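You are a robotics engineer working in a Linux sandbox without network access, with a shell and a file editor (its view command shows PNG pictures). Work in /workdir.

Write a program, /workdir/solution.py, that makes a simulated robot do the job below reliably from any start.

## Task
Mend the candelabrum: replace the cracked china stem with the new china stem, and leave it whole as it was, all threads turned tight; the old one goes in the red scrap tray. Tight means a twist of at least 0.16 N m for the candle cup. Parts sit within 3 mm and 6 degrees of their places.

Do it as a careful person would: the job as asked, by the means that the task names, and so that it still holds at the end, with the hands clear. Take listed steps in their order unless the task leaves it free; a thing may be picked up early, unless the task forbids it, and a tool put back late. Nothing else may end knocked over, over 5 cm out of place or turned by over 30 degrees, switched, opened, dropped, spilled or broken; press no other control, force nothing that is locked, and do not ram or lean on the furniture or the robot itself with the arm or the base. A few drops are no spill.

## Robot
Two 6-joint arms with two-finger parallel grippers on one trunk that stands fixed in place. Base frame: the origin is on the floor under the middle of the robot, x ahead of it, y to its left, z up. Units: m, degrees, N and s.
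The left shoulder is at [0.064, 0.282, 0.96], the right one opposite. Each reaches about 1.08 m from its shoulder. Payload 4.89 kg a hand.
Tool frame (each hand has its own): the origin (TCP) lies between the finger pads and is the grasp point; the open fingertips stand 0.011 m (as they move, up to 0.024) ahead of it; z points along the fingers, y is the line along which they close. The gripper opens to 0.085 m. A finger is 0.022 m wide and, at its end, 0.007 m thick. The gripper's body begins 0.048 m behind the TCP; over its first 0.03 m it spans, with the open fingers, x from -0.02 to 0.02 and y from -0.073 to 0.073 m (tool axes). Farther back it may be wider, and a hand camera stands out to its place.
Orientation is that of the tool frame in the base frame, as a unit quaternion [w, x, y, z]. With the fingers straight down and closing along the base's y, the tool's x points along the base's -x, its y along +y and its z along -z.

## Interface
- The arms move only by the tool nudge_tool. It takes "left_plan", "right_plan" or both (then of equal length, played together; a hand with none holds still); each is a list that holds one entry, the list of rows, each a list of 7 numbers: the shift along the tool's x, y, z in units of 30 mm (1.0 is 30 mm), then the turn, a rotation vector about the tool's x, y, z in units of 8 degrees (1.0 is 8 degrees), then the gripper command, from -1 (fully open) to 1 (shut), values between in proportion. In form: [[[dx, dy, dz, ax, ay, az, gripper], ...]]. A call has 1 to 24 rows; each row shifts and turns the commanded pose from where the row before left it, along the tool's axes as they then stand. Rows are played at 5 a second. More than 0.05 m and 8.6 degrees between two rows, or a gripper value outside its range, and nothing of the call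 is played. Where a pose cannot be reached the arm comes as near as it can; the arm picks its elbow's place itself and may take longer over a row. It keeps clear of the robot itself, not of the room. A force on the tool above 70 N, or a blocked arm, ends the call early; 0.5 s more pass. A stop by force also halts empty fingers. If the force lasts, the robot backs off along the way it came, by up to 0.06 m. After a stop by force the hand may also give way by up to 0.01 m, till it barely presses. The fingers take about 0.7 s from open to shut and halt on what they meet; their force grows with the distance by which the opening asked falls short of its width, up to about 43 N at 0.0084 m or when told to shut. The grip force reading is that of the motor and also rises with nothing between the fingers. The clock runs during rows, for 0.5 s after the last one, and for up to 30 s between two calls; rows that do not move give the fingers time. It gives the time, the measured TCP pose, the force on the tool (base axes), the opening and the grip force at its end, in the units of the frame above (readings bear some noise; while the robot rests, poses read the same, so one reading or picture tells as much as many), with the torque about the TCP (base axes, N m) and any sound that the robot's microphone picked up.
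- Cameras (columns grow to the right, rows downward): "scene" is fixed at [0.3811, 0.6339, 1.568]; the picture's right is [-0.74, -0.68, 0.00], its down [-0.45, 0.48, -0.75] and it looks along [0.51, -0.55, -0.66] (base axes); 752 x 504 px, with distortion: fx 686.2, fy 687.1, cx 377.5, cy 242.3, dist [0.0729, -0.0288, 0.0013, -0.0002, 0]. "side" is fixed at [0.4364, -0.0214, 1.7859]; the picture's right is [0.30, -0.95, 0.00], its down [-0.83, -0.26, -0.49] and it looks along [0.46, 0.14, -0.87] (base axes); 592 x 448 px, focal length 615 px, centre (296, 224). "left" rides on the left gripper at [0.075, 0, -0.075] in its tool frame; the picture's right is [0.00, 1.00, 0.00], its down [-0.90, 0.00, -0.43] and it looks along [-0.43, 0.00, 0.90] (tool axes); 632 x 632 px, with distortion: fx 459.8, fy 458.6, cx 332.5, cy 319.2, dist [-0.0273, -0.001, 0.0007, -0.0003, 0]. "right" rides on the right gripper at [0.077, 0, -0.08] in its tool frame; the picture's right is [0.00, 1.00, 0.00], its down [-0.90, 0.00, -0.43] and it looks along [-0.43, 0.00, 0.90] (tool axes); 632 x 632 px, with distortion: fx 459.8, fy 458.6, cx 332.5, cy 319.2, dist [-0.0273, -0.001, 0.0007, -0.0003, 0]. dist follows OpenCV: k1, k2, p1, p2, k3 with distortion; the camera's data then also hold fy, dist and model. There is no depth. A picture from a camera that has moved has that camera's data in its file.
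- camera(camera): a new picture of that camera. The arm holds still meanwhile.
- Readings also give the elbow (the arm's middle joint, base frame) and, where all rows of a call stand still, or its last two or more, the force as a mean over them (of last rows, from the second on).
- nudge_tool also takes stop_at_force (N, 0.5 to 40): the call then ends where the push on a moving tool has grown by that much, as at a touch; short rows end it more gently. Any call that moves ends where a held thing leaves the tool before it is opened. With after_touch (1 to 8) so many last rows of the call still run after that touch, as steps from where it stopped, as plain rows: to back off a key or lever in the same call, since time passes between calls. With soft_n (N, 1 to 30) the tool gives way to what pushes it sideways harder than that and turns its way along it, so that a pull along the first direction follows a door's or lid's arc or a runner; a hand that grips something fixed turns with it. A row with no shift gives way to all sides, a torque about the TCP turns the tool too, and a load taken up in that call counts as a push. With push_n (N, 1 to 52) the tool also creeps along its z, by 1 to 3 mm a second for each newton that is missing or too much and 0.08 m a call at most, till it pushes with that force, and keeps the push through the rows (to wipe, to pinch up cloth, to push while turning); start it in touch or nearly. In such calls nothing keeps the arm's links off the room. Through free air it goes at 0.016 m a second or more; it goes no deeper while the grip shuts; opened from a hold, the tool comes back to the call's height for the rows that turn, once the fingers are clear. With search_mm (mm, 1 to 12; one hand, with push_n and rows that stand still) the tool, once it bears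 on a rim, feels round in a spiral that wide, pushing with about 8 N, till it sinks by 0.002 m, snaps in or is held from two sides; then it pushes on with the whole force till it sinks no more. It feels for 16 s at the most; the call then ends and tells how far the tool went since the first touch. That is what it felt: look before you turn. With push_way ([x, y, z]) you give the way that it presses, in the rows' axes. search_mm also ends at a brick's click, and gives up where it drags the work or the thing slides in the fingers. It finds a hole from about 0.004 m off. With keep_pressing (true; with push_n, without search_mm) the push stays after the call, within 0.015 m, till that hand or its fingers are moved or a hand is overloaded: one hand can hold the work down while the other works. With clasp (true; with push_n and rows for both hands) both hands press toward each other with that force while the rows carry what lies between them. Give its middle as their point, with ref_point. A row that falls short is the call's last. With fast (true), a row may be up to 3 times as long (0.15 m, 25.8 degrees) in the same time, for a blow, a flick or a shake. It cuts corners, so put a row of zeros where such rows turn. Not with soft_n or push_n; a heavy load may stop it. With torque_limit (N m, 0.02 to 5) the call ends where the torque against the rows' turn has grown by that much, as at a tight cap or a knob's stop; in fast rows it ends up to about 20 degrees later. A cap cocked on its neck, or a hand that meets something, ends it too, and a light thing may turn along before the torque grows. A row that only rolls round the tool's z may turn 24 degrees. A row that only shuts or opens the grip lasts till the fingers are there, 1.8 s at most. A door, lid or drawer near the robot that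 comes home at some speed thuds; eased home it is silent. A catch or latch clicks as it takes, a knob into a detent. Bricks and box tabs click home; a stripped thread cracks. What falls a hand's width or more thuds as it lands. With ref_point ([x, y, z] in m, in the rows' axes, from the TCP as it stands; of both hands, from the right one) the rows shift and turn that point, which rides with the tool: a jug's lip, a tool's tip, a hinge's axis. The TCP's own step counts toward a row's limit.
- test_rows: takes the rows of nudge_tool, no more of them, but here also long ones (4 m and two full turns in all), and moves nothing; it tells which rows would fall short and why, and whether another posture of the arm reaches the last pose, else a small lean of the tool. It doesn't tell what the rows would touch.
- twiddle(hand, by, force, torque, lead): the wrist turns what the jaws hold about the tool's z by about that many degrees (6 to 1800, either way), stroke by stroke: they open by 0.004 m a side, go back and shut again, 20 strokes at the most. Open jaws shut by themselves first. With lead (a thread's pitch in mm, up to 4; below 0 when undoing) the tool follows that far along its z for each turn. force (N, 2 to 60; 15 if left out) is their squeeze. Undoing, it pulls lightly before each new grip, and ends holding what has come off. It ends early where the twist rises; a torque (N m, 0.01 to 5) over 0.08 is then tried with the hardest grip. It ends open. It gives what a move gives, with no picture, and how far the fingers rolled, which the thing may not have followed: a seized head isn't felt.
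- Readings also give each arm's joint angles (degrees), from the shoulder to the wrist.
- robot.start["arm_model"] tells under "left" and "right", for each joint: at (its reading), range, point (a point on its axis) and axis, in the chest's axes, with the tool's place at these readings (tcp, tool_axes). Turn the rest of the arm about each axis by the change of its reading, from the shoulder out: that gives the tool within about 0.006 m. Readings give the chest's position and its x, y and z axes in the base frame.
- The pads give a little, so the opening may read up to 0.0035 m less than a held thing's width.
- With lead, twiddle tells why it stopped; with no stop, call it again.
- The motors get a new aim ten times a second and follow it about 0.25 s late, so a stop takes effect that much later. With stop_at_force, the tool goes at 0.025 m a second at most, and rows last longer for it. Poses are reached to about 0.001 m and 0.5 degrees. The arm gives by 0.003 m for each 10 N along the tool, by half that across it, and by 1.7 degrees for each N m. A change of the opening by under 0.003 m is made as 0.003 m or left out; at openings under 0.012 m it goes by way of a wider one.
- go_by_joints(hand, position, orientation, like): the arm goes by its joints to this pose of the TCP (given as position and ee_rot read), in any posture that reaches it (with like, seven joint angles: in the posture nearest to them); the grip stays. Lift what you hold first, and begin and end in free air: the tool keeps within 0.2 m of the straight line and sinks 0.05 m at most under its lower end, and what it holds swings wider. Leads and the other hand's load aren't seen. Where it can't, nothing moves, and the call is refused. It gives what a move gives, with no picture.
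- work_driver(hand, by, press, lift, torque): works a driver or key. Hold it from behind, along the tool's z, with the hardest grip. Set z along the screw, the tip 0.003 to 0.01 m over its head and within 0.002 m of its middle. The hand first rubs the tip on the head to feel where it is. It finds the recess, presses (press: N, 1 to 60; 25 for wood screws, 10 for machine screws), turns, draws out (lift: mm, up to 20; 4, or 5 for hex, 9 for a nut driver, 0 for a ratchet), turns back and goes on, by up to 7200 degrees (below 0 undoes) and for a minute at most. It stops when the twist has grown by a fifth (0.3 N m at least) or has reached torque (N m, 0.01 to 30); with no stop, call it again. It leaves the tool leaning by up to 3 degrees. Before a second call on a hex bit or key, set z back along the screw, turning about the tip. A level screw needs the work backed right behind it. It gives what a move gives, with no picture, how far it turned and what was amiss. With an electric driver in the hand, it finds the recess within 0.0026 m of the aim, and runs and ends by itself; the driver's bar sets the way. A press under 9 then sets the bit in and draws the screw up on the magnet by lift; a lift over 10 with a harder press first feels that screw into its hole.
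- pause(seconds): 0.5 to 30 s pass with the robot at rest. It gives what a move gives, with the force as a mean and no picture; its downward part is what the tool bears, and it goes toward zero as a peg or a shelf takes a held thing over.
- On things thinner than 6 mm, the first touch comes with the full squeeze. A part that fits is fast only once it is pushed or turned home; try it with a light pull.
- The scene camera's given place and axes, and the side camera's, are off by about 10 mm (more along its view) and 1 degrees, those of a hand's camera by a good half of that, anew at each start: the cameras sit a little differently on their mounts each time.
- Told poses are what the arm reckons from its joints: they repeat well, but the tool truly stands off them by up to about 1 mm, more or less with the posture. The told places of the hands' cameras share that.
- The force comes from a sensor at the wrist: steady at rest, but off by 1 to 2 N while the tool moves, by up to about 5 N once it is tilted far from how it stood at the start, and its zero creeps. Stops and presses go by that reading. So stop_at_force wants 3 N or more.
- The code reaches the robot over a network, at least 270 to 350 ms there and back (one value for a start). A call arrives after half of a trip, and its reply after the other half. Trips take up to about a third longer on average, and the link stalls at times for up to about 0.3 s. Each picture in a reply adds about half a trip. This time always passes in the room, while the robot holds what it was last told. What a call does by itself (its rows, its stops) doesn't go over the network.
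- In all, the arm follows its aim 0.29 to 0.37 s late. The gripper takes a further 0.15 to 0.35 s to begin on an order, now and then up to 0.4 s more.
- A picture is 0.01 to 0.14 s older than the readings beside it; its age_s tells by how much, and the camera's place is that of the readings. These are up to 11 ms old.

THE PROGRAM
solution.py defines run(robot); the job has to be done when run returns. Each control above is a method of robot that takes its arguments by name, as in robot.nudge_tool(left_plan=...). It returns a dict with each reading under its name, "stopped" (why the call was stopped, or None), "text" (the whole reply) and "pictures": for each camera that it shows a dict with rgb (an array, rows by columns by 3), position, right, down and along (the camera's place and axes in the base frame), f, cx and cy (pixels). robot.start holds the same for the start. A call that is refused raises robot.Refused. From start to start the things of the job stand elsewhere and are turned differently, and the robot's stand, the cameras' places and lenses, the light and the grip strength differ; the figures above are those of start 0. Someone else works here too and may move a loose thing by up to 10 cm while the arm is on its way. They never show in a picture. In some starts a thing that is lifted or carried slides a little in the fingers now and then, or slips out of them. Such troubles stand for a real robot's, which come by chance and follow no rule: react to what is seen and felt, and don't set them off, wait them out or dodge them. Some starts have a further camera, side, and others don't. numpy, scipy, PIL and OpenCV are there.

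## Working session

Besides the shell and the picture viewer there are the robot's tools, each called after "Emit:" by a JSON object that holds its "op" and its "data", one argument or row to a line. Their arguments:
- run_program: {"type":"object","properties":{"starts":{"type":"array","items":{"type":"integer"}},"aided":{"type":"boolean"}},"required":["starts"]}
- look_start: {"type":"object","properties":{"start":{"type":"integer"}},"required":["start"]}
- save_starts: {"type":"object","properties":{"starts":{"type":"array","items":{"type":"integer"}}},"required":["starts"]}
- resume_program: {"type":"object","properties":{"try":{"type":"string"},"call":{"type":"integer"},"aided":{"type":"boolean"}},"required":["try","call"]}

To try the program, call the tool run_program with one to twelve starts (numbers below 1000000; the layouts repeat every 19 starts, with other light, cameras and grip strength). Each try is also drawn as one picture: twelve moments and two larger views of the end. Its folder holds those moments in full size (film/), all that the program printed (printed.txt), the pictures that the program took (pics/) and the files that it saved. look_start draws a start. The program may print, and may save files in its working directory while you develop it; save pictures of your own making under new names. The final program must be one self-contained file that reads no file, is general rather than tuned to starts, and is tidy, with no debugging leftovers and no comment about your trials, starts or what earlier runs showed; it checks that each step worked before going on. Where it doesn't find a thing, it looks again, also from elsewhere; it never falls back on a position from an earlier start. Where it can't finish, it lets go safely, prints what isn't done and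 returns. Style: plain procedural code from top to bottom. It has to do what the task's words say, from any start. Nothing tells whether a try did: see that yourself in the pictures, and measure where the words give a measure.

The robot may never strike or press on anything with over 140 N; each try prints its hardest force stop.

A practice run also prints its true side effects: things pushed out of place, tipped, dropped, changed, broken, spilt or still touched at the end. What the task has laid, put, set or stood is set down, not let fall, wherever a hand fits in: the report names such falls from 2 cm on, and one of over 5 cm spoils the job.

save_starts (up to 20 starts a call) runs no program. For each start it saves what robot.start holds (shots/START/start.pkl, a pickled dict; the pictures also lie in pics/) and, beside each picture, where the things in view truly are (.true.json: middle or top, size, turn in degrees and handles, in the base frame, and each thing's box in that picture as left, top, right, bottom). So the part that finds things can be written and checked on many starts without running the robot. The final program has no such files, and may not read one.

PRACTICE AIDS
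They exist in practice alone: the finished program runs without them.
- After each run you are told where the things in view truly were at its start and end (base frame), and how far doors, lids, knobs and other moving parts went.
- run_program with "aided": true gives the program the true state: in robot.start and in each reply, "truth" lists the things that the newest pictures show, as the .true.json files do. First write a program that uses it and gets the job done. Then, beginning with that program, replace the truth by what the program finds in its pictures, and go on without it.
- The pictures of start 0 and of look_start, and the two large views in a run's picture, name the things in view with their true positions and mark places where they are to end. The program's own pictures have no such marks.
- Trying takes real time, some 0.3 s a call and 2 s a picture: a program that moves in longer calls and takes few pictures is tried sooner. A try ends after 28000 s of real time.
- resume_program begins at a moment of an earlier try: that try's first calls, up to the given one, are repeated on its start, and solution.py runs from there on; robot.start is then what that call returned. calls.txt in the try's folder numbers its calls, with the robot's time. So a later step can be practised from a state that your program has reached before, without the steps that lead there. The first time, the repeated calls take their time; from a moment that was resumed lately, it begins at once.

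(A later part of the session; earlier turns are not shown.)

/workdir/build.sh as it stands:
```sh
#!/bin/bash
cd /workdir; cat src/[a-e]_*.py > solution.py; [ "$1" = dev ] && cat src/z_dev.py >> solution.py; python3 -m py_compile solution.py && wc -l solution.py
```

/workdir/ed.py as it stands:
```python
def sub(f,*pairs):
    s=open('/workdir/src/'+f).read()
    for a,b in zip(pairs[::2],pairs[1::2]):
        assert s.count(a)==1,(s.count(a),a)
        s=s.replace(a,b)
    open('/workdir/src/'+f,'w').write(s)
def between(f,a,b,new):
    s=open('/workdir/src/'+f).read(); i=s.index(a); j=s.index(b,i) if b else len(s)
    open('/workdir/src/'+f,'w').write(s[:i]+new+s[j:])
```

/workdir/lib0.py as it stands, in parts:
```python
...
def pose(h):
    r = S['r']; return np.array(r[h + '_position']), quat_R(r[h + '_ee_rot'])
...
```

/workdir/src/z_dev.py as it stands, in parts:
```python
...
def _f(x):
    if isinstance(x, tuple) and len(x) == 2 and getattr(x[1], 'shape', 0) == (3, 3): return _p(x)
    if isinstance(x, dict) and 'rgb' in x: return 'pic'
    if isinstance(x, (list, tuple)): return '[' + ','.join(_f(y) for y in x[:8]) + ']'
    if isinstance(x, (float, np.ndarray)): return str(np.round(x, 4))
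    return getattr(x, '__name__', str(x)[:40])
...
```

View /workdir/runs/013_start6/film.png

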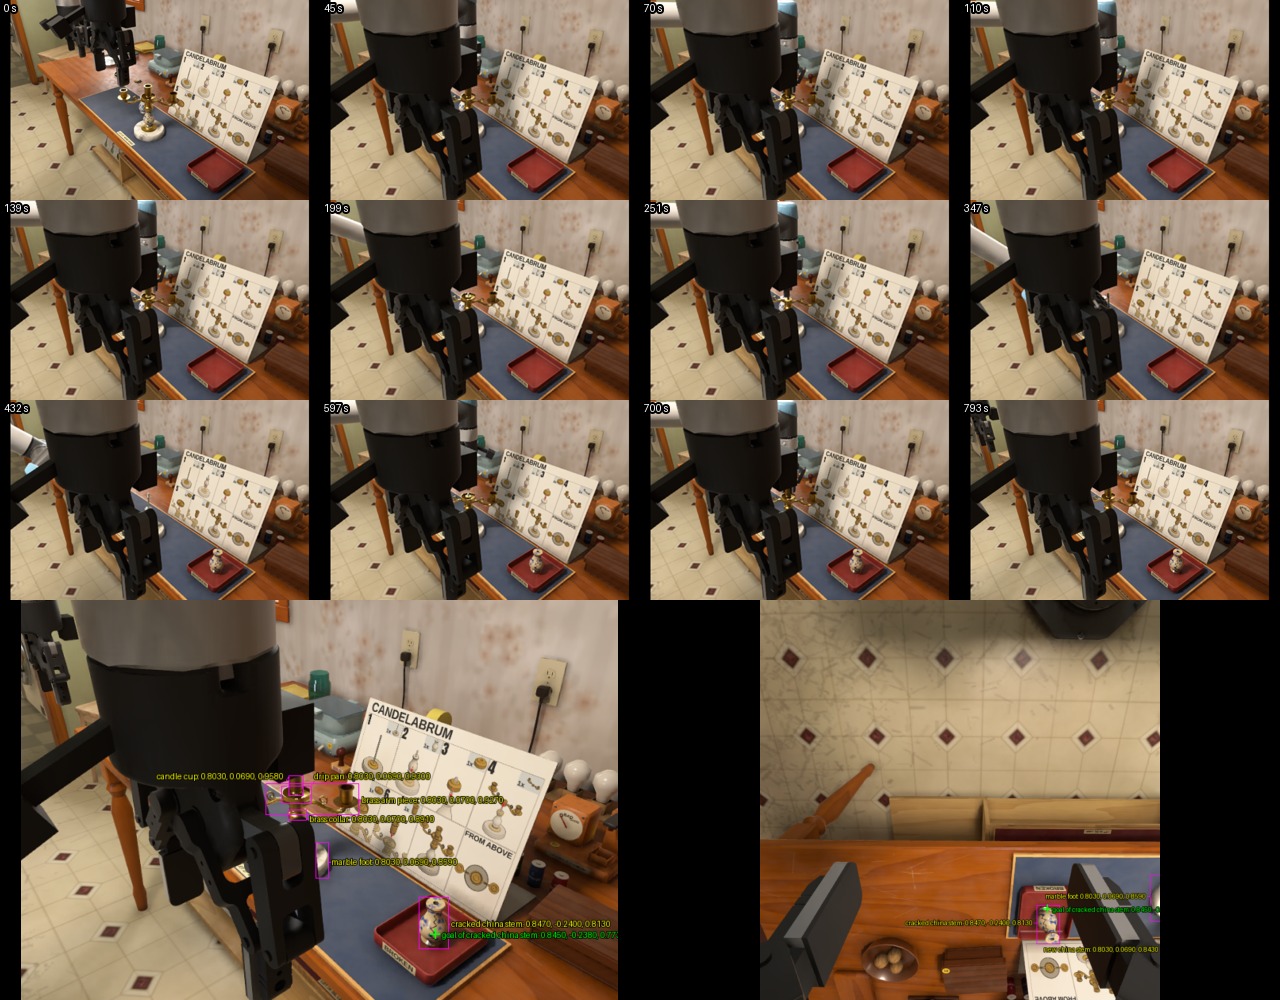

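```bash
cd /workdir; python3 - <<'E'
from ed import *
sub('z_dev.py',"    if isinstance(x, (float, np.ndarray))","    if isinstance(x, np.ndarray) and x.size > 4: return 'arr'\n    if isinstance(x, (float, np.ndarray))")
E
cat > lg.sh <<'E'
#!/bin/bash
# lg.sh dir : compact log
grep -v '^ \[ *-\?0\.' $1/log.txt | grep -v "PICTURE\|^ *\[[0-9]*\] t[^!]*$" | sed 's/\[pic\(,pic\)*\]//; s/ pic / /; s/  */ /g; s/\[foot,[a-z ,]*\]/[stack]/; s/stopped in row/row/; s/(left hand)//; s/; the commanded pose.*//' | cut -c1-${2:-170}
E
chmod +x lg.sh; ./lg.sh runs/013_start5 | grep -v "^ *[<>] \(try_to\|put_aside\|stand\|take\|put_on_rod\) *\(= \(None\|True\)\)\? *$" | sed -n 14,200p
```

```text
< take_stock = None 
> try_to set_aside candle cup
 > unscrew_cup
 < refit [stack] 0.012 = True 0.76 [671.4 121.6 769. ] yaw -0.0 tilt 0.0 true err [-0.6 0.6 0. ] yaw -75.0 tilt 0 
 < refit [candle cup] 0.001 = True 0.70 [671.6 121.6 937. ] yaw -0.0 tilt 0.0 true err [-0.4 0.6 0.5] yaw -75.0 tilt 0 
 < hold candle cup = True 0.81 [-0.9 0.2 35.9] yaw 135.1 tilt 179.8 
 < see_held = True 0.80 [-1.1 0.2 36.1] yaw 135.1 tilt 179.8 true err [-0.9 0.2 0.1] yaw -165.0 tilt 0 
 < unscrew_cup = True 
 < choose_place [[ 0.721 0.386 0.769]
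 < see_held = True 0.85 [-1.1 0.2 36. ] yaw 135.1 tilt 179.7 true err [ 0.3 -0.4 -0.2] yaw 60.0 tilt 0 
 > stand [0.721 0.386 0.769] 0
 [92] t199.1 14r [720.2 385. 804.8] y0.3 p0.3 F[0.8, -0.4, 1.3] Mz0.01 w0.0308 !! row 11 : the force on the tool changed by as much as was asked
 < lower [720.1 385.8 805. ] yaw 0.0 tilt 179.7 = -0.0002 
 < see_held = True 0.85 [-0.9 0.1 35.9] yaw 135.1 tilt 179.8 true err [-0. 0.2 -0.4] yaw 60.0 tilt 0 
 < refit [candle cup] 0.012 = True 0.83 [721.1 385.1 769. ] yaw -134.8 tilt 0.0 true err [0.1 0.1 0.5] yaw 60.0 tilt 0 
> try_to set_aside drip pan
 > take drip pan
 < choose_grip drip pan = [-74.8801,0] 
 < refit [stack] 0.012 = True 0.78 [671.4 121.4 769. ] yaw 0.2 tilt 0.0 true err [-0.6 -0.6 -0. ] yaw -75.0 tilt 0 
 < refit [drip pan] 0.001 = True 0.82 [671.5 121.4 923. ] yaw 0.2 tilt 0.0 true err [-0.5 -0.6 -0. ] yaw -75.0 tilt 0 
 < choose_grip drip pan = [-74.6425,0] 
 < hold drip pan = True 0.69 [-0. 0.2 22. ] yaw -74.8 tilt 179.6 
 < see_held = True 0.68 [ 0.1 0.2 21.8] yaw -74.8 tilt 179.4 true err [-0.7 -0.3 0.4] yaw -75.0 tilt 0 
 < choose_place [[ 0.656 0.376 0.769]
 < see_held = True 0.84 [ 0. 0.2 21.9] yaw -74.8 tilt 179.5 true err [0.1 0.5 0. ] yaw 0.0 tilt 0 
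 > stand [0.656 0.376 0.769] 0
 [114] t241.5 14r [655.4 375.4 791.4] y-0.1 p0.7 F[0.6, 0.3, 1.3] Mz0.01 w0.0521 !! row 10 : the force on the tool changed by as much as was asked
 < lower [655.9 375.8 790.9] yaw -0.0 tilt 179.5 = 0.0005 
 < see_held = True 0.83 [ 0.1 0.2 21.9] yaw -74.8 tilt 179.5 true err [-0.4 0.5 0.5] yaw 0.0 tilt 0 
 < refit [drip pan] 0.012 = True 0.86 [655.8 375.7 769.1] yaw 74.7 tilt 0.0 true err [-0.2 0.7 0.1] yaw 0.0 tilt 0 
> try_to set_aside arm piece
 > take arm piece
 < choose_grip arm piece = [-74.6425,0] 
 < refit [stack] 0.012 = True 0.75 [671.6 121.5 768.9] yaw 0.2 tilt 0.0 true err [-0.4 -0.5 -0.1] yaw -75.0 tilt 0 
 < refit [arm piece] 0.001 = True 0.78 [671.7 121.5 899. ] yaw -74.6 tilt 0.0 true err [-0.3 -0.5 0. ] yaw -75.0 tilt 0 
 < choose_grip arm piece = [-74.6376,0] 
 < hold arm piece = True 0.69 [ 0.1 0.1 24.6] yaw 0.1 tilt 179.4 
 < see_held = True 0.78 [ 0.1 0.1 24.4] yaw 0.1 tilt 179.4 true err [0.2 0.2 0.1] yaw -75.0 tilt 0 
 < choose_place [[0.721 0.451 0.769]
 < see_held = True 0.78 [ 0.1 0.2 24.4] yaw 0.1 tilt 179.4 true err [ 0.1 -0.7 0.5] yaw -90.0 tilt 0 
 > stand [0.751 0.436 0.769] -90
 [136] t283.9 14r [750.8 436.2 794. ] y-90.2 p0.5 F[-0.4, -0.4, -1.1] Mz0.0 w0.0289 !! row 10 : the force on the tool changed by as much as was asked
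 < lower [751.1 435.8 793.4] yaw -90.0 tilt 179.4 = 0.0006 
 < see_held = True 0.80 [ 0.1 0.2 24.4] yaw 0.1 tilt 179.5 true err [ 0.1 -0.2 -0.2] yaw -90.0 tilt 0 
 < refit [arm piece] 0.012 = True 0.81 [751. 437. 769.7] yaw -90.3 tilt 1.9 true err [-0. -0. -0.3] yaw -90.0 tilt 2 
> try_to set_aside collar
 > take collar
 < choose_grip collar = [0,0] 
 < refit [stack] 0.012 = True 0.81 [671.3 121.7 768.9] yaw 0.2 tilt 0.0 true err [-0.7 -0.3 -0.1] yaw -75.0 tilt 0 
 < refit [collar] 0.001 = True 0.79 [671.2 121.7 883. ] yaw 0.2 tilt 0.0 true err [-0.8 -0.3 -0. ] yaw -75.0 tilt 0 
 < choose_grip collar = [0,0] 
 < hold collar = True 0.64 [ 0.6 0.1 25.1] yaw -0.6 tilt 179.4 
 < see_held = True 0.80 [ 0.7 0.1 25. ] yaw -0.6 tilt 179.5 true err [-0.6 0.5 0.4] yaw -68.0 tilt 0 
 < choose_place [[ 0.716 0.296 0.769]
 < see_held = True 0.83 [ 0.7 0.1 25. ] yaw -0.6 tilt 179.3 true err [-0.4 0.1 0.4] yaw -23.0 tilt 0 
 > stand [0.716 0.296 0.769] 45
 [158] t326.8 14r [717.6 296.3 794.1] y45.3 p0.9 F[0.1, 0.0, 1.3] Mz0.0 w0.0333 !! row 10 : the force on the tool changed by as much as was asked
 < lower [716.9 296.4 794. ] yaw 45.0 tilt 179.3 = 0.0001 
 < see_held = True 0.84 [ 1. 0.2 24.8] yaw -0.6 tilt 179.6 true err [-0.1 -0.3 0.5] yaw -23.0 tilt 0 
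 < refit [collar] 0.012 = True 0.91 [716.9 296.1 769.1] yaw 45.9 tilt 0.0 true err [-0.1 0.1 0.1] yaw -23.0 tilt 0 
> try_to scrap old stem
 > take old stem
 < choose_grip old stem = [-26.0085,40] 
 < refit [stack] 0.012 = True 0.76 [672.1 121.5 768.9] yaw 0.2 tilt 0.0 true err [ 0.1 -0.5 -0.1] yaw -75.0 tilt 0 
 < refit [old stem] 0.001 = True 0.68 [671.1 121.9 802.9] yaw 0.2 tilt 0.0 true err [-0.9 -0.1 -0.1] yaw -75.0 tilt 0 
 < choose_grip old stem = [-26.0049,40] 
 < hold old stem = True 0.67 [47.9 -0.2 57.4] yaw -20.8 tilt 139.7 
 < see_held = True 0.80 [47.9 -0.2 57.5] yaw -20.8 tilt 139.6 true err [-0.9 0.1 0. ] yaw -75.0 tilt 0 
 > put_in_tray
 < choose_place [[ 0.75 -0.236 0.773]
 -183.553 96.447 -193.553 106.447 -203.553 116.447 -213.553 126.447 -223.553] <scipy.spatial._ckdtree.cKDTree object a 0.065 = [[ 0.75 -0.236 0.773],-43.553] 
 < see_held = True 0.84 [47.6 -0.2 57.6] yaw -20.8 tilt 139.9 true err [-0.2 0.4 0. ] yaw -92.0 tilt 0 
 < tray_below = True 
 > stand [ 0.75 -0.236 0.773] -43.553
 [182] t379.2 14r [ 749.4 -235.9 847.5] y-43.3 p39.9 F[0.0, 0.4, 2.1] Mz-0.01 w0.0293 !! row 11 : the force on the tool changed by as much as was asked
 < lower [ 749.4 -235.6 847.7] yaw -43.6 tilt 139.9 = -0.0002 
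 < see_held = True 0.78 [47.2 -0.3 58. ] yaw -20.8 tilt 140.0 true err [ 0. -0.1 -0.1] yaw -92.0 tilt 0 
 < put_in_tray = None 
 < find_tray = True 
 < refit [old stem] 0.012 = True 0.80 [ 749.2 -235.8 773. ] yaw -17.0 tilt 0.0 true err [-0.8 0.2 0. ] yaw -92.0 tilt 0 
 < in_tray old stem = True 
> try_to fit_on new stem
 < is_seated new stem = False 
 > take new stem
 < choose_grip new stem = [-91.0771,40] 
 < refit [new stem] 0.012 = True 0.81 [801.8 -26.4 768.8] yaw -0.0 tilt 0.0 true err [-0.2 0.6 -0.2] yaw -173.0 tilt 0 
 < choose_grip new stem = [-91.0387,40] 
 < hold new stem = True 0.80 [47.6 -0.2 56.7] yaw -91.4 tilt 139.7 
 < see_held = True 0.80 [47.7 -0.2 56.6] yaw -91.4 tilt 139.8 true err [-0.1 0.9 0. ] yaw -172.0 tilt 0 
 < choose_place [[0.6721 0.1215 0.8029]] [-25.9926 -35.9926 -15.9926 -45.9926 -5.9926 -55.9926 4.0074 -65.9926 14.0074 -75.9926 24.0074 -85.9926 34.0074 -95.9926 44.0074]
 < has_slid new stem = False 
 < see_held = True 0.75 [47.8 -0.1 56.7] yaw -91.4 tilt 139.6 true err [-0.9 0.4 -0.4] yaw -107.0 tilt 0 
 < refit [foot] 0.006 = True 0.84 [671.6 122.1 768.9] yaw 0.2 tilt 0.0 true err [-0.4 0.1 -0.1] yaw -75.0 tilt 0 
 < has_slid new stem = False 
 < choose_place [[0.6716 0.1221 0.8029]] [-25.9692 -35.9692 -15.9692 -45.9692 -5.9692 -55.9692 4.0308 -65.9692 14.0308 -75.9692 24.0308 -85.9692 34.0308 -95.9692 44.0308]
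 [206] t429.6 24r [670.7 122.6 898.3] y-26.2 p40.4 F[-0.7, -2.9, 1.7] Mz-0.02 w0.0289 !! row 24 : the force on the tool changed by as much as was asked
 < lower [671.1 122.1 877.1] yaw -26.0 tilt 139.6 = 0.0212 
 < choose_place [[0.6716 0.1221 0.8029]] [-25.9692 -35.9692 -15.9692 -45.9692 -5.9692 -55.9692 4.0308 -65.9692 14.0308 -75.9692 24.0308 -85.9692 34.0308 -95.9692 44.0308]
 < has_slid new stem = False 
 < see_held = True 0.74 [47.5 -0.2 57. ] yaw -91.4 tilt 139.8 true err [-1.2 0.6 -0.7] yaw -107.0 tilt 1 
 < refit [foot] 0.006 = True 0.83 [671.5 122. 768.9] yaw 0.2 tilt 0.0 true err [-0.5 -0. -0.1] yaw -75.0 tilt 0 
 < has_slid new stem = False 
 < choose_place [[0.6715 0.122 0.8029]] [-25.9826 -35.9826 -15.9826 -45.9826 -5.9826 -55.9826 4.0174 -65.9826 14.0174 -75.9826 24.0174 -85.9826 34.0174 -95.9826 44.0174] 
 [217] t459.4 13r [671. 122.6 877.4] y-25.7 p40.0 F[0.2, 0.3, 1.6] Mz-0.02 w0.0289 !! row 10 : the force on the tool changed by as much as was asked
 < lower [670.9 122.1 877.1] yaw -26.0 tilt 139.8 = 0.0003 
 < refit [stack] 0.012 = True 0.76 [672. 121.7 768.9] yaw 0.2 tilt 0.0 true err [ 0. -0.3 -0.1] yaw -75.0 tilt 0 
 < refit [new stem] 0.001 = True 0.69 [670.2 122.8 802.9] yaw 65.3 tilt 0.0 true err [-0.8 0.8 -0.1] yaw -107.0 tilt 0 
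 < is_seated new stem = False 
 < is_seated new stem = False 
 > take new stem
 < choose_grip new stem = [-25.9723,40] 
 < refit [stack] 0.012 = True 0.78 [672.4 121.8 768.9] yaw 0.2 tilt 0.0 true err [ 0.4 -0.2 -0.1] yaw -75.0 tilt 0 
 < refit [new stem] 0.001 = True 0.69 [670.4 122.9 803. ] yaw 65.3 tilt 0.0 true err [-0.6 0.9 -0. ] yaw -107.0 tilt 0 
 < choose_grip new stem = [-25.9499,40] 
 < hold new stem = True 0.65 [48. -0.5 56.4] yaw -91.7 tilt 139.4 
 < see_held = True 0.74 [47.1 -0.2 57.3] yaw -91.7 tilt 140.2 true err [-0.5 0.5 -0.2] yaw -106.0 tilt 1 
 < choose_place [[0.6724 0.1218 0.8029]] [-25.9612 -35.9612 -15.9612 -45.9612 -5.9612 -55.9612 4.0388 -65.9612 14.0388 -75.9612 24.0388 -85.9612 34.0388 -95.9612 44.0388]
 < has_slid new stem = False 
 < see_held = True 0.73 [47. -0.2 57.3] yaw -91.7 tilt 140.2 true err [-0.9 0.7 -0.2] yaw -106.0 tilt 0 
 < refit [foot] 0.006 = True 0.82 [671.7 122.1 768.9] yaw 0.2 tilt 0.0 true err [-0.3 0.1 -0.1] yaw -75.0 tilt 0 
 < has_slid new stem = False 
 < choose_place [[0.6717 0.1221 0.8029]] [-25.965 -35.965 -15.965 -45.965 -5.965 -55.965 4.035 -65.965 14.035 -75.965 24.035 -85.965 34.035 -95.965 44.035] <scipy.spatial
 [244] t517.3 15r [670.7 122.8 877. ] y-25.9 p39.8 F[0.0, 0.5, 2.1] Mz-0.02 w0.0289 !! row 11 : the force on the tool changed by as much as was asked
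 < lower [671.2 122.2 877.1] yaw -26.0 tilt 140.2 = -0.0001 
 < refit [stack] 0.012 = True 0.77 [672.1 121.9 768.9] yaw 0.2 tilt 0.0 true err [ 0.1 -0.1 -0.1] yaw -75.0 tilt 0 
 < refit [new stem] 0.001 = True 0.71 [670.5 123. 802.9] yaw 65.3 tilt 0.0 true err [-1.5 1. -0.1] yaw -106.0 tilt 0 
 < is_seated new stem = True 
> try_to fit_on collar
 < is_seated collar = False 
 > take collar
 < choose_grip collar = [30,0] 
 < refit [collar] 0.012 = True 0.90 [717. 296.1 769.1] yaw 45.9 tilt 0.0 true err [0. 0.1 0.1] yaw -23.0 tilt 0 
 < choose_grip collar = [30,0] 
 < hold collar = True 0.87 [ 0.4 0.2 25. ] yaw -16.1 tilt 179.7 
 < see_held = True 0.84 [ 0.2 0.2 25.1] yaw -16.1 tilt 179.9 true err [-0.5 0.5 0.3] yaw -23.0 tilt 0 
 < choose_place [[0.6721 0.1219 0.8829]] [0] <scipy.spatial._ckdtree.cKDTree object a 0.06 = [[0.6721 0.1219 0.8829],0] 
 < has_slid collar = False 
 < see_held = True 0.81 [ 0.3 0.2 25.1] yaw -16.1 tilt 179.8 true err [-0. -0.3 0. ] yaw -53.0 tilt 0 
 < refit [stack] 0.006 = True 0.79 [671.9 122. 768.9] yaw 0.2 tilt 0.0 true err [-0.1 -0. -0.1] yaw -75.0 tilt 0 
 < has_slid collar = False 
 < choose_place [[0.6719 0.122 0.8829]] [0] <scipy.spatial._ckdtree.cKDTree object a 0.06 = [[0.6719 0.122 0.8829],0] 
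 [268] t566.4 13r [672.5 121.8 908. ] y-0.0 p0.2 F[0.4, 0.0, 1.2] Mz0.0 w0.0355 !! row 10 : the force on the tool changed by as much as was asked
 < lower [672.1 121.7 908. ] yaw 0.0 tilt 179.8 = -0.0 
 < refit [stack] 0.012 = True 0.83 [672.1 122.2 768.9] yaw 0.2 tilt 0.0 true err [ 0.1 0.2 -0.1] yaw -75.0 tilt 0 
 < refit [collar] 0.001 = True 0.80 [672.2 122.2 882.9] yaw 16.1 tilt 0.0 true err [ 0.2 0.2 -0.1] yaw -53.0 tilt 0 
 < is_seated collar = True 
> try_to fit_on arm piece
 < is_seated arm piece = False 
 > take arm piece
 < choose_grip arm piece = [89.7226,0] 
 < refit [arm piece] 0.012 = True 0.77 [751.1 437.7 769.9] yaw -90.3 tilt 1.9 true err [ 0. 0.7 -0.1] yaw -90.0 tilt 2 
 < choose_grip arm piece = [89.72,0] 
 < hold arm piece = True 0.83 [ 0.4 0.3 24.7] yaw -179.9 tilt 179.7 
 < see_held = True 0.82 [ 0.4 0.3 24.6] yaw -179.9 tilt 179.6 true err [0.1 0.6 0.2] yaw -90.0 tilt 1 
 < choose_place [[0.6721 0.1222 0.8989]] [105.4892,-74.5108] <scipy.spatial._ckdtree.cKDTree object a 0.06 = [[0.6721 0.1222 0.8989],105.4892] 
 < has_slid arm piece = False 
 < see_held = True 0.79 [ 0.4 0.3 24.6] yaw -179.9 tilt 179.5 true err [0.1 0.4 0.1] yaw -74.0 tilt 0 
 < refit [stack] 0.006 = True 0.58 [671.6 122.5 768.9] yaw 0.2 tilt 0.0 true err [-0.4 0.5 -0.1] yaw -75.0 tilt 0 
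 < has_slid arm piece = False 
 < choose_place [[0.6716 0.1225 0.8989]] [105.4514,-74.5486] <scipy.spatial._ckdtree.cKDTree object a 0.06 = [[0.6716 0.1225 0.8989],105.4514] 
 [290] t613.0 14r [671.2 122.6 923.8] y105.6 p0.9 F[0.4, 0.0, -1.3] Mz0.01 w0.0289 !! row 10 : the force on the tool changed by as much as was asked
 < lower [672. 123. 923.5] yaw 105.5 tilt 179.5 = 0.0003 
 < refit [stack] 0.012 = True 0.74 [671.6 122.3 769. ] yaw 0.2 tilt 0.0 true err [-0.4 0.3 0. ] yaw -75.0 tilt 0 
 < refit [arm piece] 0.001 = True 0.78 [671.6 122.3 899.1] yaw -74.6 tilt 0.0 true err [-0.4 0.3 0.1] yaw -74.0 tilt 0 
 < is_seated arm piece = True 
> try_to fit_on drip pan
 < is_seated drip pan = False 
 > take drip pan
 < choose_grip drip pan = [0,0] 
 < refit [drip pan] 0.012 = True 0.86 [655.9 375.5 769.1] yaw 74.7 tilt 0.0 true err [-0.1 -0.5 0.1] yaw 0.0 tilt 0 
 < choose_grip drip pan = [0,0] 
 < hold drip pan = True 0.83 [-0. 0.1 22.4] yaw -74.8 tilt 179.1 
 < see_held = True 0.84 [ 0. 0.1 22.3] yaw -74.8 tilt 179.0 true err [ 0.3 -0.2 -0.2] yaw 0.0 tilt 1 
 < choose_place [[0.6716 0.1223 0.923 ]] [-74.6376] <scipy.spatial._ckdtree.cKDTree object a 0.06 = [[0.6716 0.1223 0.923 ],-74.6376] 
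 < has_slid drip pan = False 
 < see_held = True 0.69 [ 0.1 0.1 22.3] yaw -74.8 tilt 179.1 true err [-0.2 0.3 0.3] yaw -74.0 tilt 0 
 < refit [stack] 0.006 = True 0.69 [671.6 121.6 769.1] yaw 0.2 tilt 0.0 true err [-0.4 -0.4 0.1] yaw -75.0 tilt 0 
 < has_slid drip pan = False 
 < choose_place [[0.6716 0.1216 0.9231]] [-74.6376] <scipy.spatial._ckdtree.cKDTree object a 0.06 = [[0.6716 0.1216 0.9231],-74.6376] 
 [314] t661.4 14r [671.2 121.7 945.4] y-74.8 p1.0 F[0.4, 0.3, 1.5] Mz0.0 w0.0524 !! row 9 : the force on the tool changed by as much as was asked
 < lower [671.2 121.6 945.4] yaw -74.6 tilt 179.1 = 0.0 
 < refit [stack] 0.012 = True 0.77 [671.5 121.8 769. ] yaw 0.2 tilt 0.0 true err [-0.5 -0.2 0. ] yaw -75.0 tilt 0 
 < refit [drip pan] 0.001 = True 0.81 [671.6 122.2 923.1] yaw -0.0 tilt 0.0 true err [-0.4 0.2 0.1] yaw -75.0 tilt 0 
 < is_seated drip pan = True 
> try_to fit_on candle cup
 > take candle cup
 < choose_grip candle cup = [0,0] 
```

```bash
cd /workdir && cat build.sh && wc -l src/* && cat src/a_head.py src/b_vision.py
```

```text
#!/bin/bash
cd /workdir; cat src/[a-e]_*.py > solution.py; [ "$1" = dev ] && cat src/z_dev.py >> solution.py; python3 -m py_compile solution.py && wc -l solution.py
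  124 src/a_head.py
  267 src/b_vision.py
  150 src/c_arm.py
  288 src/d_find.py
  427 src/e_job.py
   64 src/z_dev.py
 1320 total
"""Mend the candelabrum with the left arm and its hand camera.

The parts are bodies of revolution. They are found, on the board and in the fingers, by fitting
their outlines to the edges in the pictures. A pose is a pair (position, rotation matrix).
"""
import cv2
import numpy as np
from scipy.optimize import least_squares
from scipy.spatial import cKDTree
from scipy.spatial.transform import Rotation

FELT = 0.769
UP = np.array([0.0, 0.0, 1.0])
SHOULDER = np.array([0.06, 0.42, 0.96])

# Half sections in mm, as (radius, height): out along the underside, up the outside, in over the top.
SECTIONS = {
    'marble': [(0, 0), (60.7, 0), (61.4, 3), (61.4, 17.5), (60.1, 20.6), (57.2, 23), (50, 23.5), (0, 23.5)],
    'plate': [(0, 23.5), (32.1, 23.5), (25.3, 27.5), (15.7, 34), (0, 34)],
    'rod': [(0, 34), (3.6, 34), (3.9, 177.2), (3, 179.1), (1.8, 179.7), (0, 180)],
    'stem': [(4.4, 0), (15.7, 0), (17, 5.7), (13.4, 9.1), (13.6, 12), (18.4, 17), (21.4, 22.4), (22.6, 29.6),
             (21.4, 37.7), (17.9, 45.5), (13.8, 53.5), (11.6, 60.6), (11.1, 67), (13.3, 71.7), (15, 74.8),
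             (14.8, 78), (14.1, 80), (4.4, 80), (4.4, 0)],
    'collar': [(4.4, 0), (17.3, 0), (17.9, 10.3), (11.9, 16.4), (4.4, 16.4), (4.4, 0)],
    'hub': [(4.4, 0), (14.7, 0), (14.1, 23.3), (4.4, 23.3), (4.4, 0)],
    'socket': [(0, 14), (7.3, 16.4), (23.9, 25.8), (23.9, 26.5), (12.1, 23.2), (12.5, 51.7), (14.9, 56), (14.9, 56.6),
               (10.6, 56.6), (10.8, 32.5), (0, 32.5)],
    'pan': [(4.4, 0), (12, 0), (27.1, 5.2), (27.5, 14.2), (25.9, 14.2), (25.3, 7.8), (11.9, 6), (11, 13.8),
            (4.4, 13.8), (4.4, 0)],
    'cup': [(0, 0), (10.9, 0), (11.8, 2), (11.1, 5.3), (13.4, 11.7), (13.8, 38.5), (16, 42.2), (16, 42.7),
            (10.6, 42.7), (10.7, 19.5), (0, 19.5)],
}
SPAN = 0.094
BODIES = {
    'foot': [('marble', 0), ('plate', 0), ('rod', 0)],
    'old stem': [('stem', 0)],
    'new stem': [('stem', 0)],
    'collar': [('collar', 0)],
    'arm piece': [('hub', 0), ('socket', SPAN), ('socket', -SPAN)],
    'drip pan': [('pan', 0)],
    'candle cup': [('cup', 0)],
}
# Height of each part's base over the foot's when it is in its place, and of the rod's tip.
SEAT = {'foot': 0.0, 'old stem': 0.034, 'new stem': 0.034, 'collar': 0.114, 'arm piece': 0.130, 'drip pan': 0.154,
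        'candle cup': 0.168}
ROD_TIP = 0.180
UPPER_PARTS = ('collar', 'arm piece', 'drip pan', 'candle cup')
# Each part's width where it is gripped, the TCP's height over its base, and the hand's pitch.
# The stems are taken aslant, so that the rod passes by the palm.
GRIP = {'old stem': (0.029, 0.074, 40), 'new stem': (0.029, 0.074, 40), 'collar': (0.036, 0.0245, 0),
        'arm piece': (0.029, 0.025, 0), 'drip pan': (0.052, 0.0222, 0), 'candle cup': (0.031, 0.0355, 0)}
# The tilts at which a fallen part may come to rest, and where along the board each part waits.
TILTS = {'old stem': (99, 77), 'new stem': (99, 77), 'collar': (90, 180), 'arm piece': (82, -82), 'drip pan': (180,),
         'candle cup': (87, 180)}
WAITING = {'old stem': (-0.03, -0.15), 'new stem': (-0.03, -0.15), 'collar': (0.01, 0.225), 'arm piece': (0.0, 0.365),
           'drip pan': (-0.065, 0.275), 'candle cup': (0.0, 0.285)}
THREAD_PITCH = 0.00125
TIGHT = 0.25
GOOD_MATCH = 0.55
RED = 0.45
MAP_X, MAP_Y = np.meshgrid(np.arange(0.5, 1.12, 0.002), np.arange(-0.5, 0.85, 0.002), indexing='ij')

state = {}


class Slipped(Exception):
    """The part has left the fingers."""


class Stuck(Exception):
    """The job cannot be carried on."""


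# ---------------------------------------------------------------- geometry

def turn(axis, degrees):
    return Rotation.from_euler(axis, degrees, degrees=True).as_matrix()


def unit(v):
    return v / np.maximum(np.linalg.norm(v, axis=-1, keepdims=True), 1e-12)


def compose(a, b):
    return a[0] + a[1] @ b[0], a[1] @ b[1]


def invert(a):
    return -a[1].T @ a[0], a[1].T


def shifted(pose, by):
    return pose[0] + by, pose[1]


def backed(pose, distance):
    return shifted(pose, -distance * pose[1][:, 2])


def attitude(yaw, pitch=0):
    """The hand with its fingers down, swung forward by pitch and turned by yaw."""
    return turn('z', yaw) @ turn('y', -pitch) @ np.diag([-1.0, 1.0, -1.0])


def heading(rotation):
    return np.degrees(np.arctan2(-rotation[0, 1], rotation[1, 1]))


def angle(a, b):
    return np.degrees(np.arccos(np.clip(a @ b, -1, 1)))


def square(reach, step, axes=np.eye(3)[:2]):
    """A grid of shifts in the plane of two axes, the shortest first."""
    line = np.arange(-round(reach / step), round(reach / step) + 1) * step
    grid = np.stack(np.meshgrid(line, line), -1).reshape(-1, 2)
    return grid[np.argsort(np.hypot(*grid.T), kind='stable')] @ axes


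def fingertip(width):
    """How far the fingertips stand ahead of the TCP at this opening."""
    return np.sqrt(0.05715 ** 2 - (width / 2 - 0.0055) ** 2) - 0.033


# ---------------------------------------------------------------- outlines

def make_shape(section):
    """Points along the rings and flanks of a section, and a grid of where it is solid."""
    p = np.array(section) / 1000
    step = np.diff(p, axis=0)
    length = np.linalg.norm(step, axis=1)
    normal = unit(step[:, ::-1] * [1, -1])
    rings, flanks = [], []
    for i in range(1, len(step)):
        count = int(np.clip(p[i, 0] / 0.00025, 24, 120))
        rings += [(i, a) for a in np.arange(count) * 2 * np.pi / count]
    for i in np.flatnonzero(np.abs(normal[:, 0]) > 0.1):
        count = int(np.ceil(length[i] / 0.0015))
        flanks += [(i, (k + 0.5) / count, side) for k in range(count) for side in (-1, 1)]
    solid = np.zeros((800, 280), np.uint8)
    both = np.r_[p, p[::-1] * [-1, 1]] if p[0, 0] == 0 else p
    cv2.fillPoly(solid, [np.round(both * 4000 + [0, 8]).astype(np.int32)], 1)
    middle = (p[:, 1].min() + p[:, 1].max()) / 2
    dense = np.concatenate([np.linspace(a, b, int(d / 0.01) + 1, endpoint=False) for a, b, d in zip(p, p[1:], length)])
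    skin = [(r * np.cos(a), r * np.sin(a), z) for r, z in dense
            for a in np.linspace(0, 2 * np.pi, 4 * int(r / 0.006) + 4, endpoint=False)]
    return {'p': p, 'step': step, 'normal': normal, 'rings': np.array(rings), 'flanks': np.array(flanks),
            'sharp': np.r_[False, (normal[1:] * normal[:-1]).sum(1) < 0.75],
            'solid': cv2.erode(solid, np.ones((5, 5), np.uint8)), 'middle': middle,
            'size': np.hypot(p[:, 0], p[:, 1] - middle).max(), 'skin': np.array(skin)}


SHAPES = {name: make_shape(section) for name, section in SECTIONS.items()}


def shapes_of(things):
    return [(SHAPES[shape], compose(pose, (np.array([x, 0, 0]), np.eye(3))))
            for name, pose in things.items() for shape, x in BODIES[name]]


def skin_of(things):
    """Points on the surfaces of things, the arm piece's two arms included."""
    points = [shape['skin'] @ pose[1].T + pose[0] for shape, pose in shapes_of(things)]
    if 'arm piece' in things:
        arms = np.array([(x, 0, z) for x in np.linspace(-SPAN, SPAN, 20) for z in (0.005, 0.03)])
        points.append(arms @ things['arm piece'][1].T + things['arm piece'][0])
    return np.concatenate(points + [np.zeros((1, 3))])


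def shape_outline(shape, pose, eye):
    """Points and directions of the creases and contours that a shape turns toward the eye."""
    eye = pose[1].T @ (eye - pose[0])
    away, bearing = max(np.hypot(eye[0], eye[1]), 1e-6), np.arctan2(eye[1], eye[0])
    p, normal = shape['p'], shape['normal']
    level = normal[:, 1] * (eye[2] - p[:-1, 1]) - normal[:, 0] * p[:-1, 0]
    i, a = shape['rings'][:, 0].astype(int), shape['rings'][:, 1]
    before, after = (normal[k, 0] * away * np.cos(a) + level[k] > 0 for k in (i - 1, i))
    keep = (before != after) | (before & shape['sharp'][i])
    i, a = i[keep], a[keep] + bearing
    points = [np.c_[p[i, 0] * np.cos(a), p[i, 0] * np.sin(a), p[i, 1]]]
    ways = [np.c_[-np.sin(a), np.cos(a), 0 * a]]
    i = shape['flanks'][:, 0].astype(int)
    cosine = -level[i] / (normal[i, 0] * away)
    keep = np.abs(cosine) < 1
    i, along, side = i[keep], shape['flanks'][keep, 1:2], shape['flanks'][keep, 2]
    a = bearing + side * np.arccos(cosine[keep])
    for store, q in ((points, p[i] + along * shape['step'][i]), (ways, unit(shape['step'][i]))):
        store.append(np.c_[q[:, 0] * np.cos(a), q[:, 0] * np.sin(a), q[:, 1]])
    return np.concatenate(points) @ pose[1].T + pose[0], np.concatenate(ways) @ pose[1].T


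def behind_shape(points, eye, shape, pose):
    start, ray = (points - pose[0]) @ pose[1], unit(eye - points) @ pose[1]
    to_middle = shape['middle'] * UP - start
    nearest = (to_middle * ray).sum(1)
    half = np.sqrt(np.maximum(shape['size'] ** 2 - (to_middle ** 2).sum(1) + nearest ** 2, 0))
    hidden = (half > 0) & (nearest + half > 0)
    reach = np.linspace(np.maximum(nearest - half, 0)[hidden], (nearest + half)[hidden], 48)
    q = start[hidden] + reach[..., None] * ray[hidden]
    row = np.clip(np.round(q[..., 2] * 4000 + 8), 0, 799).astype(int)
    column = np.clip(np.round(np.hypot(q[..., 0], q[..., 1]) * 4000), 0, 279).astype(int)
    hidden[hidden] = shape['solid'][row, column].any(0)
    return hidden


def in_view(picture, points):
    """Which points lie within the picture and clear of the gripper."""
    position, rotation = picture['tool']
    eye, local = (picture['eye'] - position) @ rotation, (points - position) @ rotation
    pixels = project(picture, points)
    free = ((pixels > 6) & (pixels < np.array(picture['rgb'].shape[1::-1]) - 7)).all(-1)
    free &= (points - picture['eye']) @ picture['axes'][:, 2] > 0.02
    half, tip = picture['width'] / 2, fingertip(picture['width'])
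    for x in (0.02, 0.012, 0.0, -0.012):
        share = (eye[0] - x) / np.maximum(eye[0] - local[..., 0], 1e-6)
        y = np.abs(eye[1] + share * (local[..., 1] - eye[1]))
        z = eye[2] + share * (local[..., 2] - eye[2])
        end = tip + 0.002 if x < 0.02 else tip - 0.04
        finger = (y > half - 0.001) & (z < end) & (y < half + 0.012 + 0.7 * np.maximum(tip - 0.02 - z, 0))
        free &= (share > 1) | ~(finger | (z < -0.045))
    return free


def project(picture, points):
    local = (points - picture['eye']) @ picture['axes']
    return local[..., :2] / np.maximum(local[..., 2:], 1e-3) * picture['focal'] + picture['centre']


def outline(picture, things, others):
    """The visible outline points of things, each with the direction across it in the picture."""
    own = shapes_of(things)
    points, ways = map(np.concatenate, zip(*(shape_outline(*s, picture['eye']) for s in own)))
    keep = in_view(picture, points)
    for shape, pose in own + shapes_of(others):
        keep[keep] = ~behind_shape(points[keep], picture['eye'], shape, pose)
    points, ways = points[keep], ways[keep]
    along = unit(project(picture, points + 1e-4 * ways) - project(picture, points))
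    return points, along[:, ::-1] * [1, -1]


def edge_field(rgb, blur):
    """The colour gradient as (strength squared, and that times cosine and sine of twice its direction)."""
    rgb = rgb.astype(np.float32)
    light = cv2.blur(cv2.blur(rgb.mean(2), (21, 21)), (21, 21))[..., None] + 25
    gy, gx = np.gradient(cv2.GaussianBlur(rgb, (0, 0), blur), axis=(0, 1)) * (blur / light)
    return np.dstack([(gx * gx + gy * gy).sum(2), (gx * gx - gy * gy).sum(2), (2 * gx * gy).sum(2)])


def edge_at(field, pixels, across):
    """Squared gradient at pixels (tries by points by 2): all of it, and its surplus in the given directions."""
    f = cv2.remap(field, pixels.astype(np.float32), None, cv2.INTER_LINEAR)
    return f[..., 0], f[..., 1] * (across[:, 0] ** 2 - across[:, 1] ** 2) + f[..., 2] * 2 * across.prod(1)


def agreement(field, pixels, across):
    """From 1 on a clear edge that runs the right way, over 0 on a plain surface, to -1."""
    whole, surplus = edge_at(field, pixels, across)
    return surplus / (whole + 0.04 ** 2)


def moved(things, pivot, shift, spin=np.zeros(3)):
    rotation = Rotation.from_rotvec(spin).as_matrix()
    return {name: (pivot + shift + rotation @ (p - pivot), rotation @ r) for name, (p, r) in things.items()}


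def sweep(pictures, things, others, shifts):
    """Try all shifts of things; give the best one's agreement with the pictures and the shifted things."""
    total, count = np.zeros(len(shifts)), 0
    for picture in pictures:
        points, across = outline(picture, things, others)
        if len(points) > 20:
            every = slice(None, None, len(points) // 250 + 1)
            pixels = project(picture, points[every] + shifts[:, None])
            total += agreement(picture['coarse'], pixels, across[every]).mean(1) * len(points)
            count += len(points)
    best = total.argmax()
    return total[best] / max(count, 100), moved(things, np.zeros(3), shifts[best])


def refine(pictures, things, others, slack, axes=np.eye(3)):
    """Draw the outline of things onto the nearest edges. They move as one; slack says how freely along
    (mm) and about (degrees) the axes. Gives the agreement and the moved things."""
    slack = np.array(slack) * np.repeat([0.001, np.pi / 180], 3)
    pivot = next(iter(things.values()))[0]
    state = np.zeros(6)
    now = things
    for reach in (5, 4, 3, 2, 2, 2):
        slopes, gaps, weights = [np.zeros((0, 6))], [[]], [[]]
        for picture in pictures:
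            points, across = outline(picture, now, others)
            if len(points) < 20:
                continue
            pixels = project(picture, points)
            offsets = np.arange(-reach, reach + 0.1, 0.25)
            whole, surplus = edge_at(picture['fine'], pixels + offsets[:, None, None] * across, across)
            strength = np.sqrt(np.maximum(surplus, 0))
            peak = (strength[1:-1] >= strength[:-2]) & (strength[1:-1] > strength[2:])
            rating = peak * strength[1:-1] / (1 + (offsets[1:-1, None] / reach * 2) ** 2)
            best, each = rating.argmax(0) + 1, np.arange(len(points))
            centroid = np.maximum(strength - 0.8 * strength[best, each], 0) * (np.abs(offsets[:, None] - offsets[best]) < 1.1)
            gaps.append((centroid * offsets[:, None]).sum(0) / (centroid.sum(0) + 1e-9))
            weights.append((rating.max(0) > 0) * (np.maximum(surplus, 0) / (whole + 0.04 ** 2))[best, each] ** 2)
            arm = points - pivot - axes @ (state * slack)[:3]
            motions = [a + 0 * arm for a in axes.T] + [np.cross(a, arm) for a in axes.T]
            slopes.append(np.stack([((project(picture, points + 1e-5 * m) - pixels) * across).sum(1) / 1e-5
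                                    for m in motions], 1) * slack)
        slopes, gaps, weights = map(np.concatenate, (slopes, gaps, weights))
        change = np.zeros(6)
        for _ in range(4):
            trust = 0.2 * weights / (1 + ((gaps - slopes @ change) / (0.35 * reach)) ** 2)
            change = np.linalg.solve(slopes.T * trust @ slopes + np.eye(6), slopes.T @ (trust * gaps) - state)
        state += change
        now = moved(things, pivot, axes @ (state * slack)[:3], axes @ (state * slack)[3:])
    return match(pictures, now, others), now


def match(pictures, things, others):
    """Mean agreement of the outline of things with the pictures; low where little of it is in view."""
    total, count = 0.0, 0
    for picture in pictures:
        points, across = outline(picture, things, others)
        if len(points):
            pixels = project(picture, points) + np.array([-0.8, 0, 0.8])[:, None, None] * across
            total += agreement(picture['fine'], pixels, across).max(0).sum()
            count += len(points)
    return total / max(count, 60)


# ---------------------------------------------------------------- the camera

def told_camera(raw):
    u, _, v = np.linalg.svd(np.array([raw['right'], raw['down'], raw['along']], float).T)
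    return np.array(raw['position'], float), u @ v


def develop(raw, told_mount, width):
    """A picture free of distortion, with its edges and with the hand's pose and opening at the time."""
    focal, centre = np.array([raw['f'], raw.get('fy', raw['f'])]), np.array([raw['cx'], raw['cy']])
    lens = np.array([[focal[0], 0, centre[0]], [0, focal[1], centre[1]], [0, 0, 1]])
    rgb = cv2.undistort(np.ascontiguousarray(raw['rgb'], np.uint8), lens, np.array(raw.get('dist', [0] * 5), float))
    eye, axes = told_camera(raw)
    return {'rgb': rgb, 'focal': focal, 'centre': centre, 'eye': eye, 'axes': axes, 'width': width,
            'tool': compose((eye, axes), invert(told_mount)),
            'fine': edge_field(rgb, 1.0), 'coarse': edge_field(rgb, 2.0)}


def features(picture):
    grey = cv2.createCLAHE(2.0, (6, 6)).apply(cv2.cvtColor(picture['rgb'], cv2.COLOR_RGB2GRAY))
    mask = np.full(grey.shape, 255, np.uint8)
    top, side = int(0.6 * grey.shape[0]), int(0.3 * grey.shape[1])
    mask[top:, :side] = mask[top:, -side:] = 0
    spots, looks = cv2.SIFT_create(2000, contrastThreshold=0.02).detectAndCompute(grey, mask)
    rays = (np.array([s.pt for s in spots]) - picture['centre']) / picture['focal']
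    return np.c_[rays, np.ones(len(rays))], np.sqrt(looks / looks.sum(1, keepdims=True))


def calibrate(pictures):
    """The camera's true pose on the hand: the one for which the rays to matching features meet."""
    found = [features(p) for p in pictures]
    views, rays = [], []
    for i, a in enumerate(pictures):
        for j, b in enumerate(pictures[:i]):
            alike = found[i][1] @ found[j][1].T
            planes = unit(np.cross(a['eye'] - b['eye'], found[i][0] @ a['axes'].T))
            alike[np.abs(planes @ b['axes'] @ found[j][0].T) > 0.06] = 0
            each, best, back = np.arange(len(alike)), alike.argmax(1), alike.argmax(0)
            first = alike[each, best]
            alike[each, best] = 0
            sure = (back[best] == each) & (1 - first < 0.55 * (1 - alike.max(1))) & (first > 0.9)
            views += [(i, j)] * sure.sum()
            rays.append(np.stack([found[i][0][sure], found[j][0][best[sure]]], 1))
    views, rays = np.array(views), np.concatenate(rays)
    positions, rotations = (np.array([p['tool'][k] for p in pictures])[views] for k in (0, 1))
    guess = compose(invert(pictures[0]['tool']), (pictures[0]['eye'], pictures[0]['axes']))

    def mount(x):
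        return compose(guess, (x[:3], Rotation.from_rotvec(x[3:]).as_matrix()))

    def misses(x):
        place, axes = mount(x)
        eyes = positions + rotations @ place
        ways = np.einsum('nkij,nkj->nki', rotations, rays @ axes.T)
        planes = np.cross((eyes[:, 0] - eyes[:, 1])[:, None], ways)
        return pictures[0]['focal'][0] * (planes[:, 0] * ways[:, 1]).sum(1) / np.sqrt((planes ** 2).sum((1, 2)))

    x = np.zeros(6)
    for tolerance in (4.0, 1.0):
        x = least_squares(misses, x, loss='cauchy', f_scale=tolerance, x_scale=0.01).x
    return mount(x), int((np.abs(misses(x)) < 1).sum())
```

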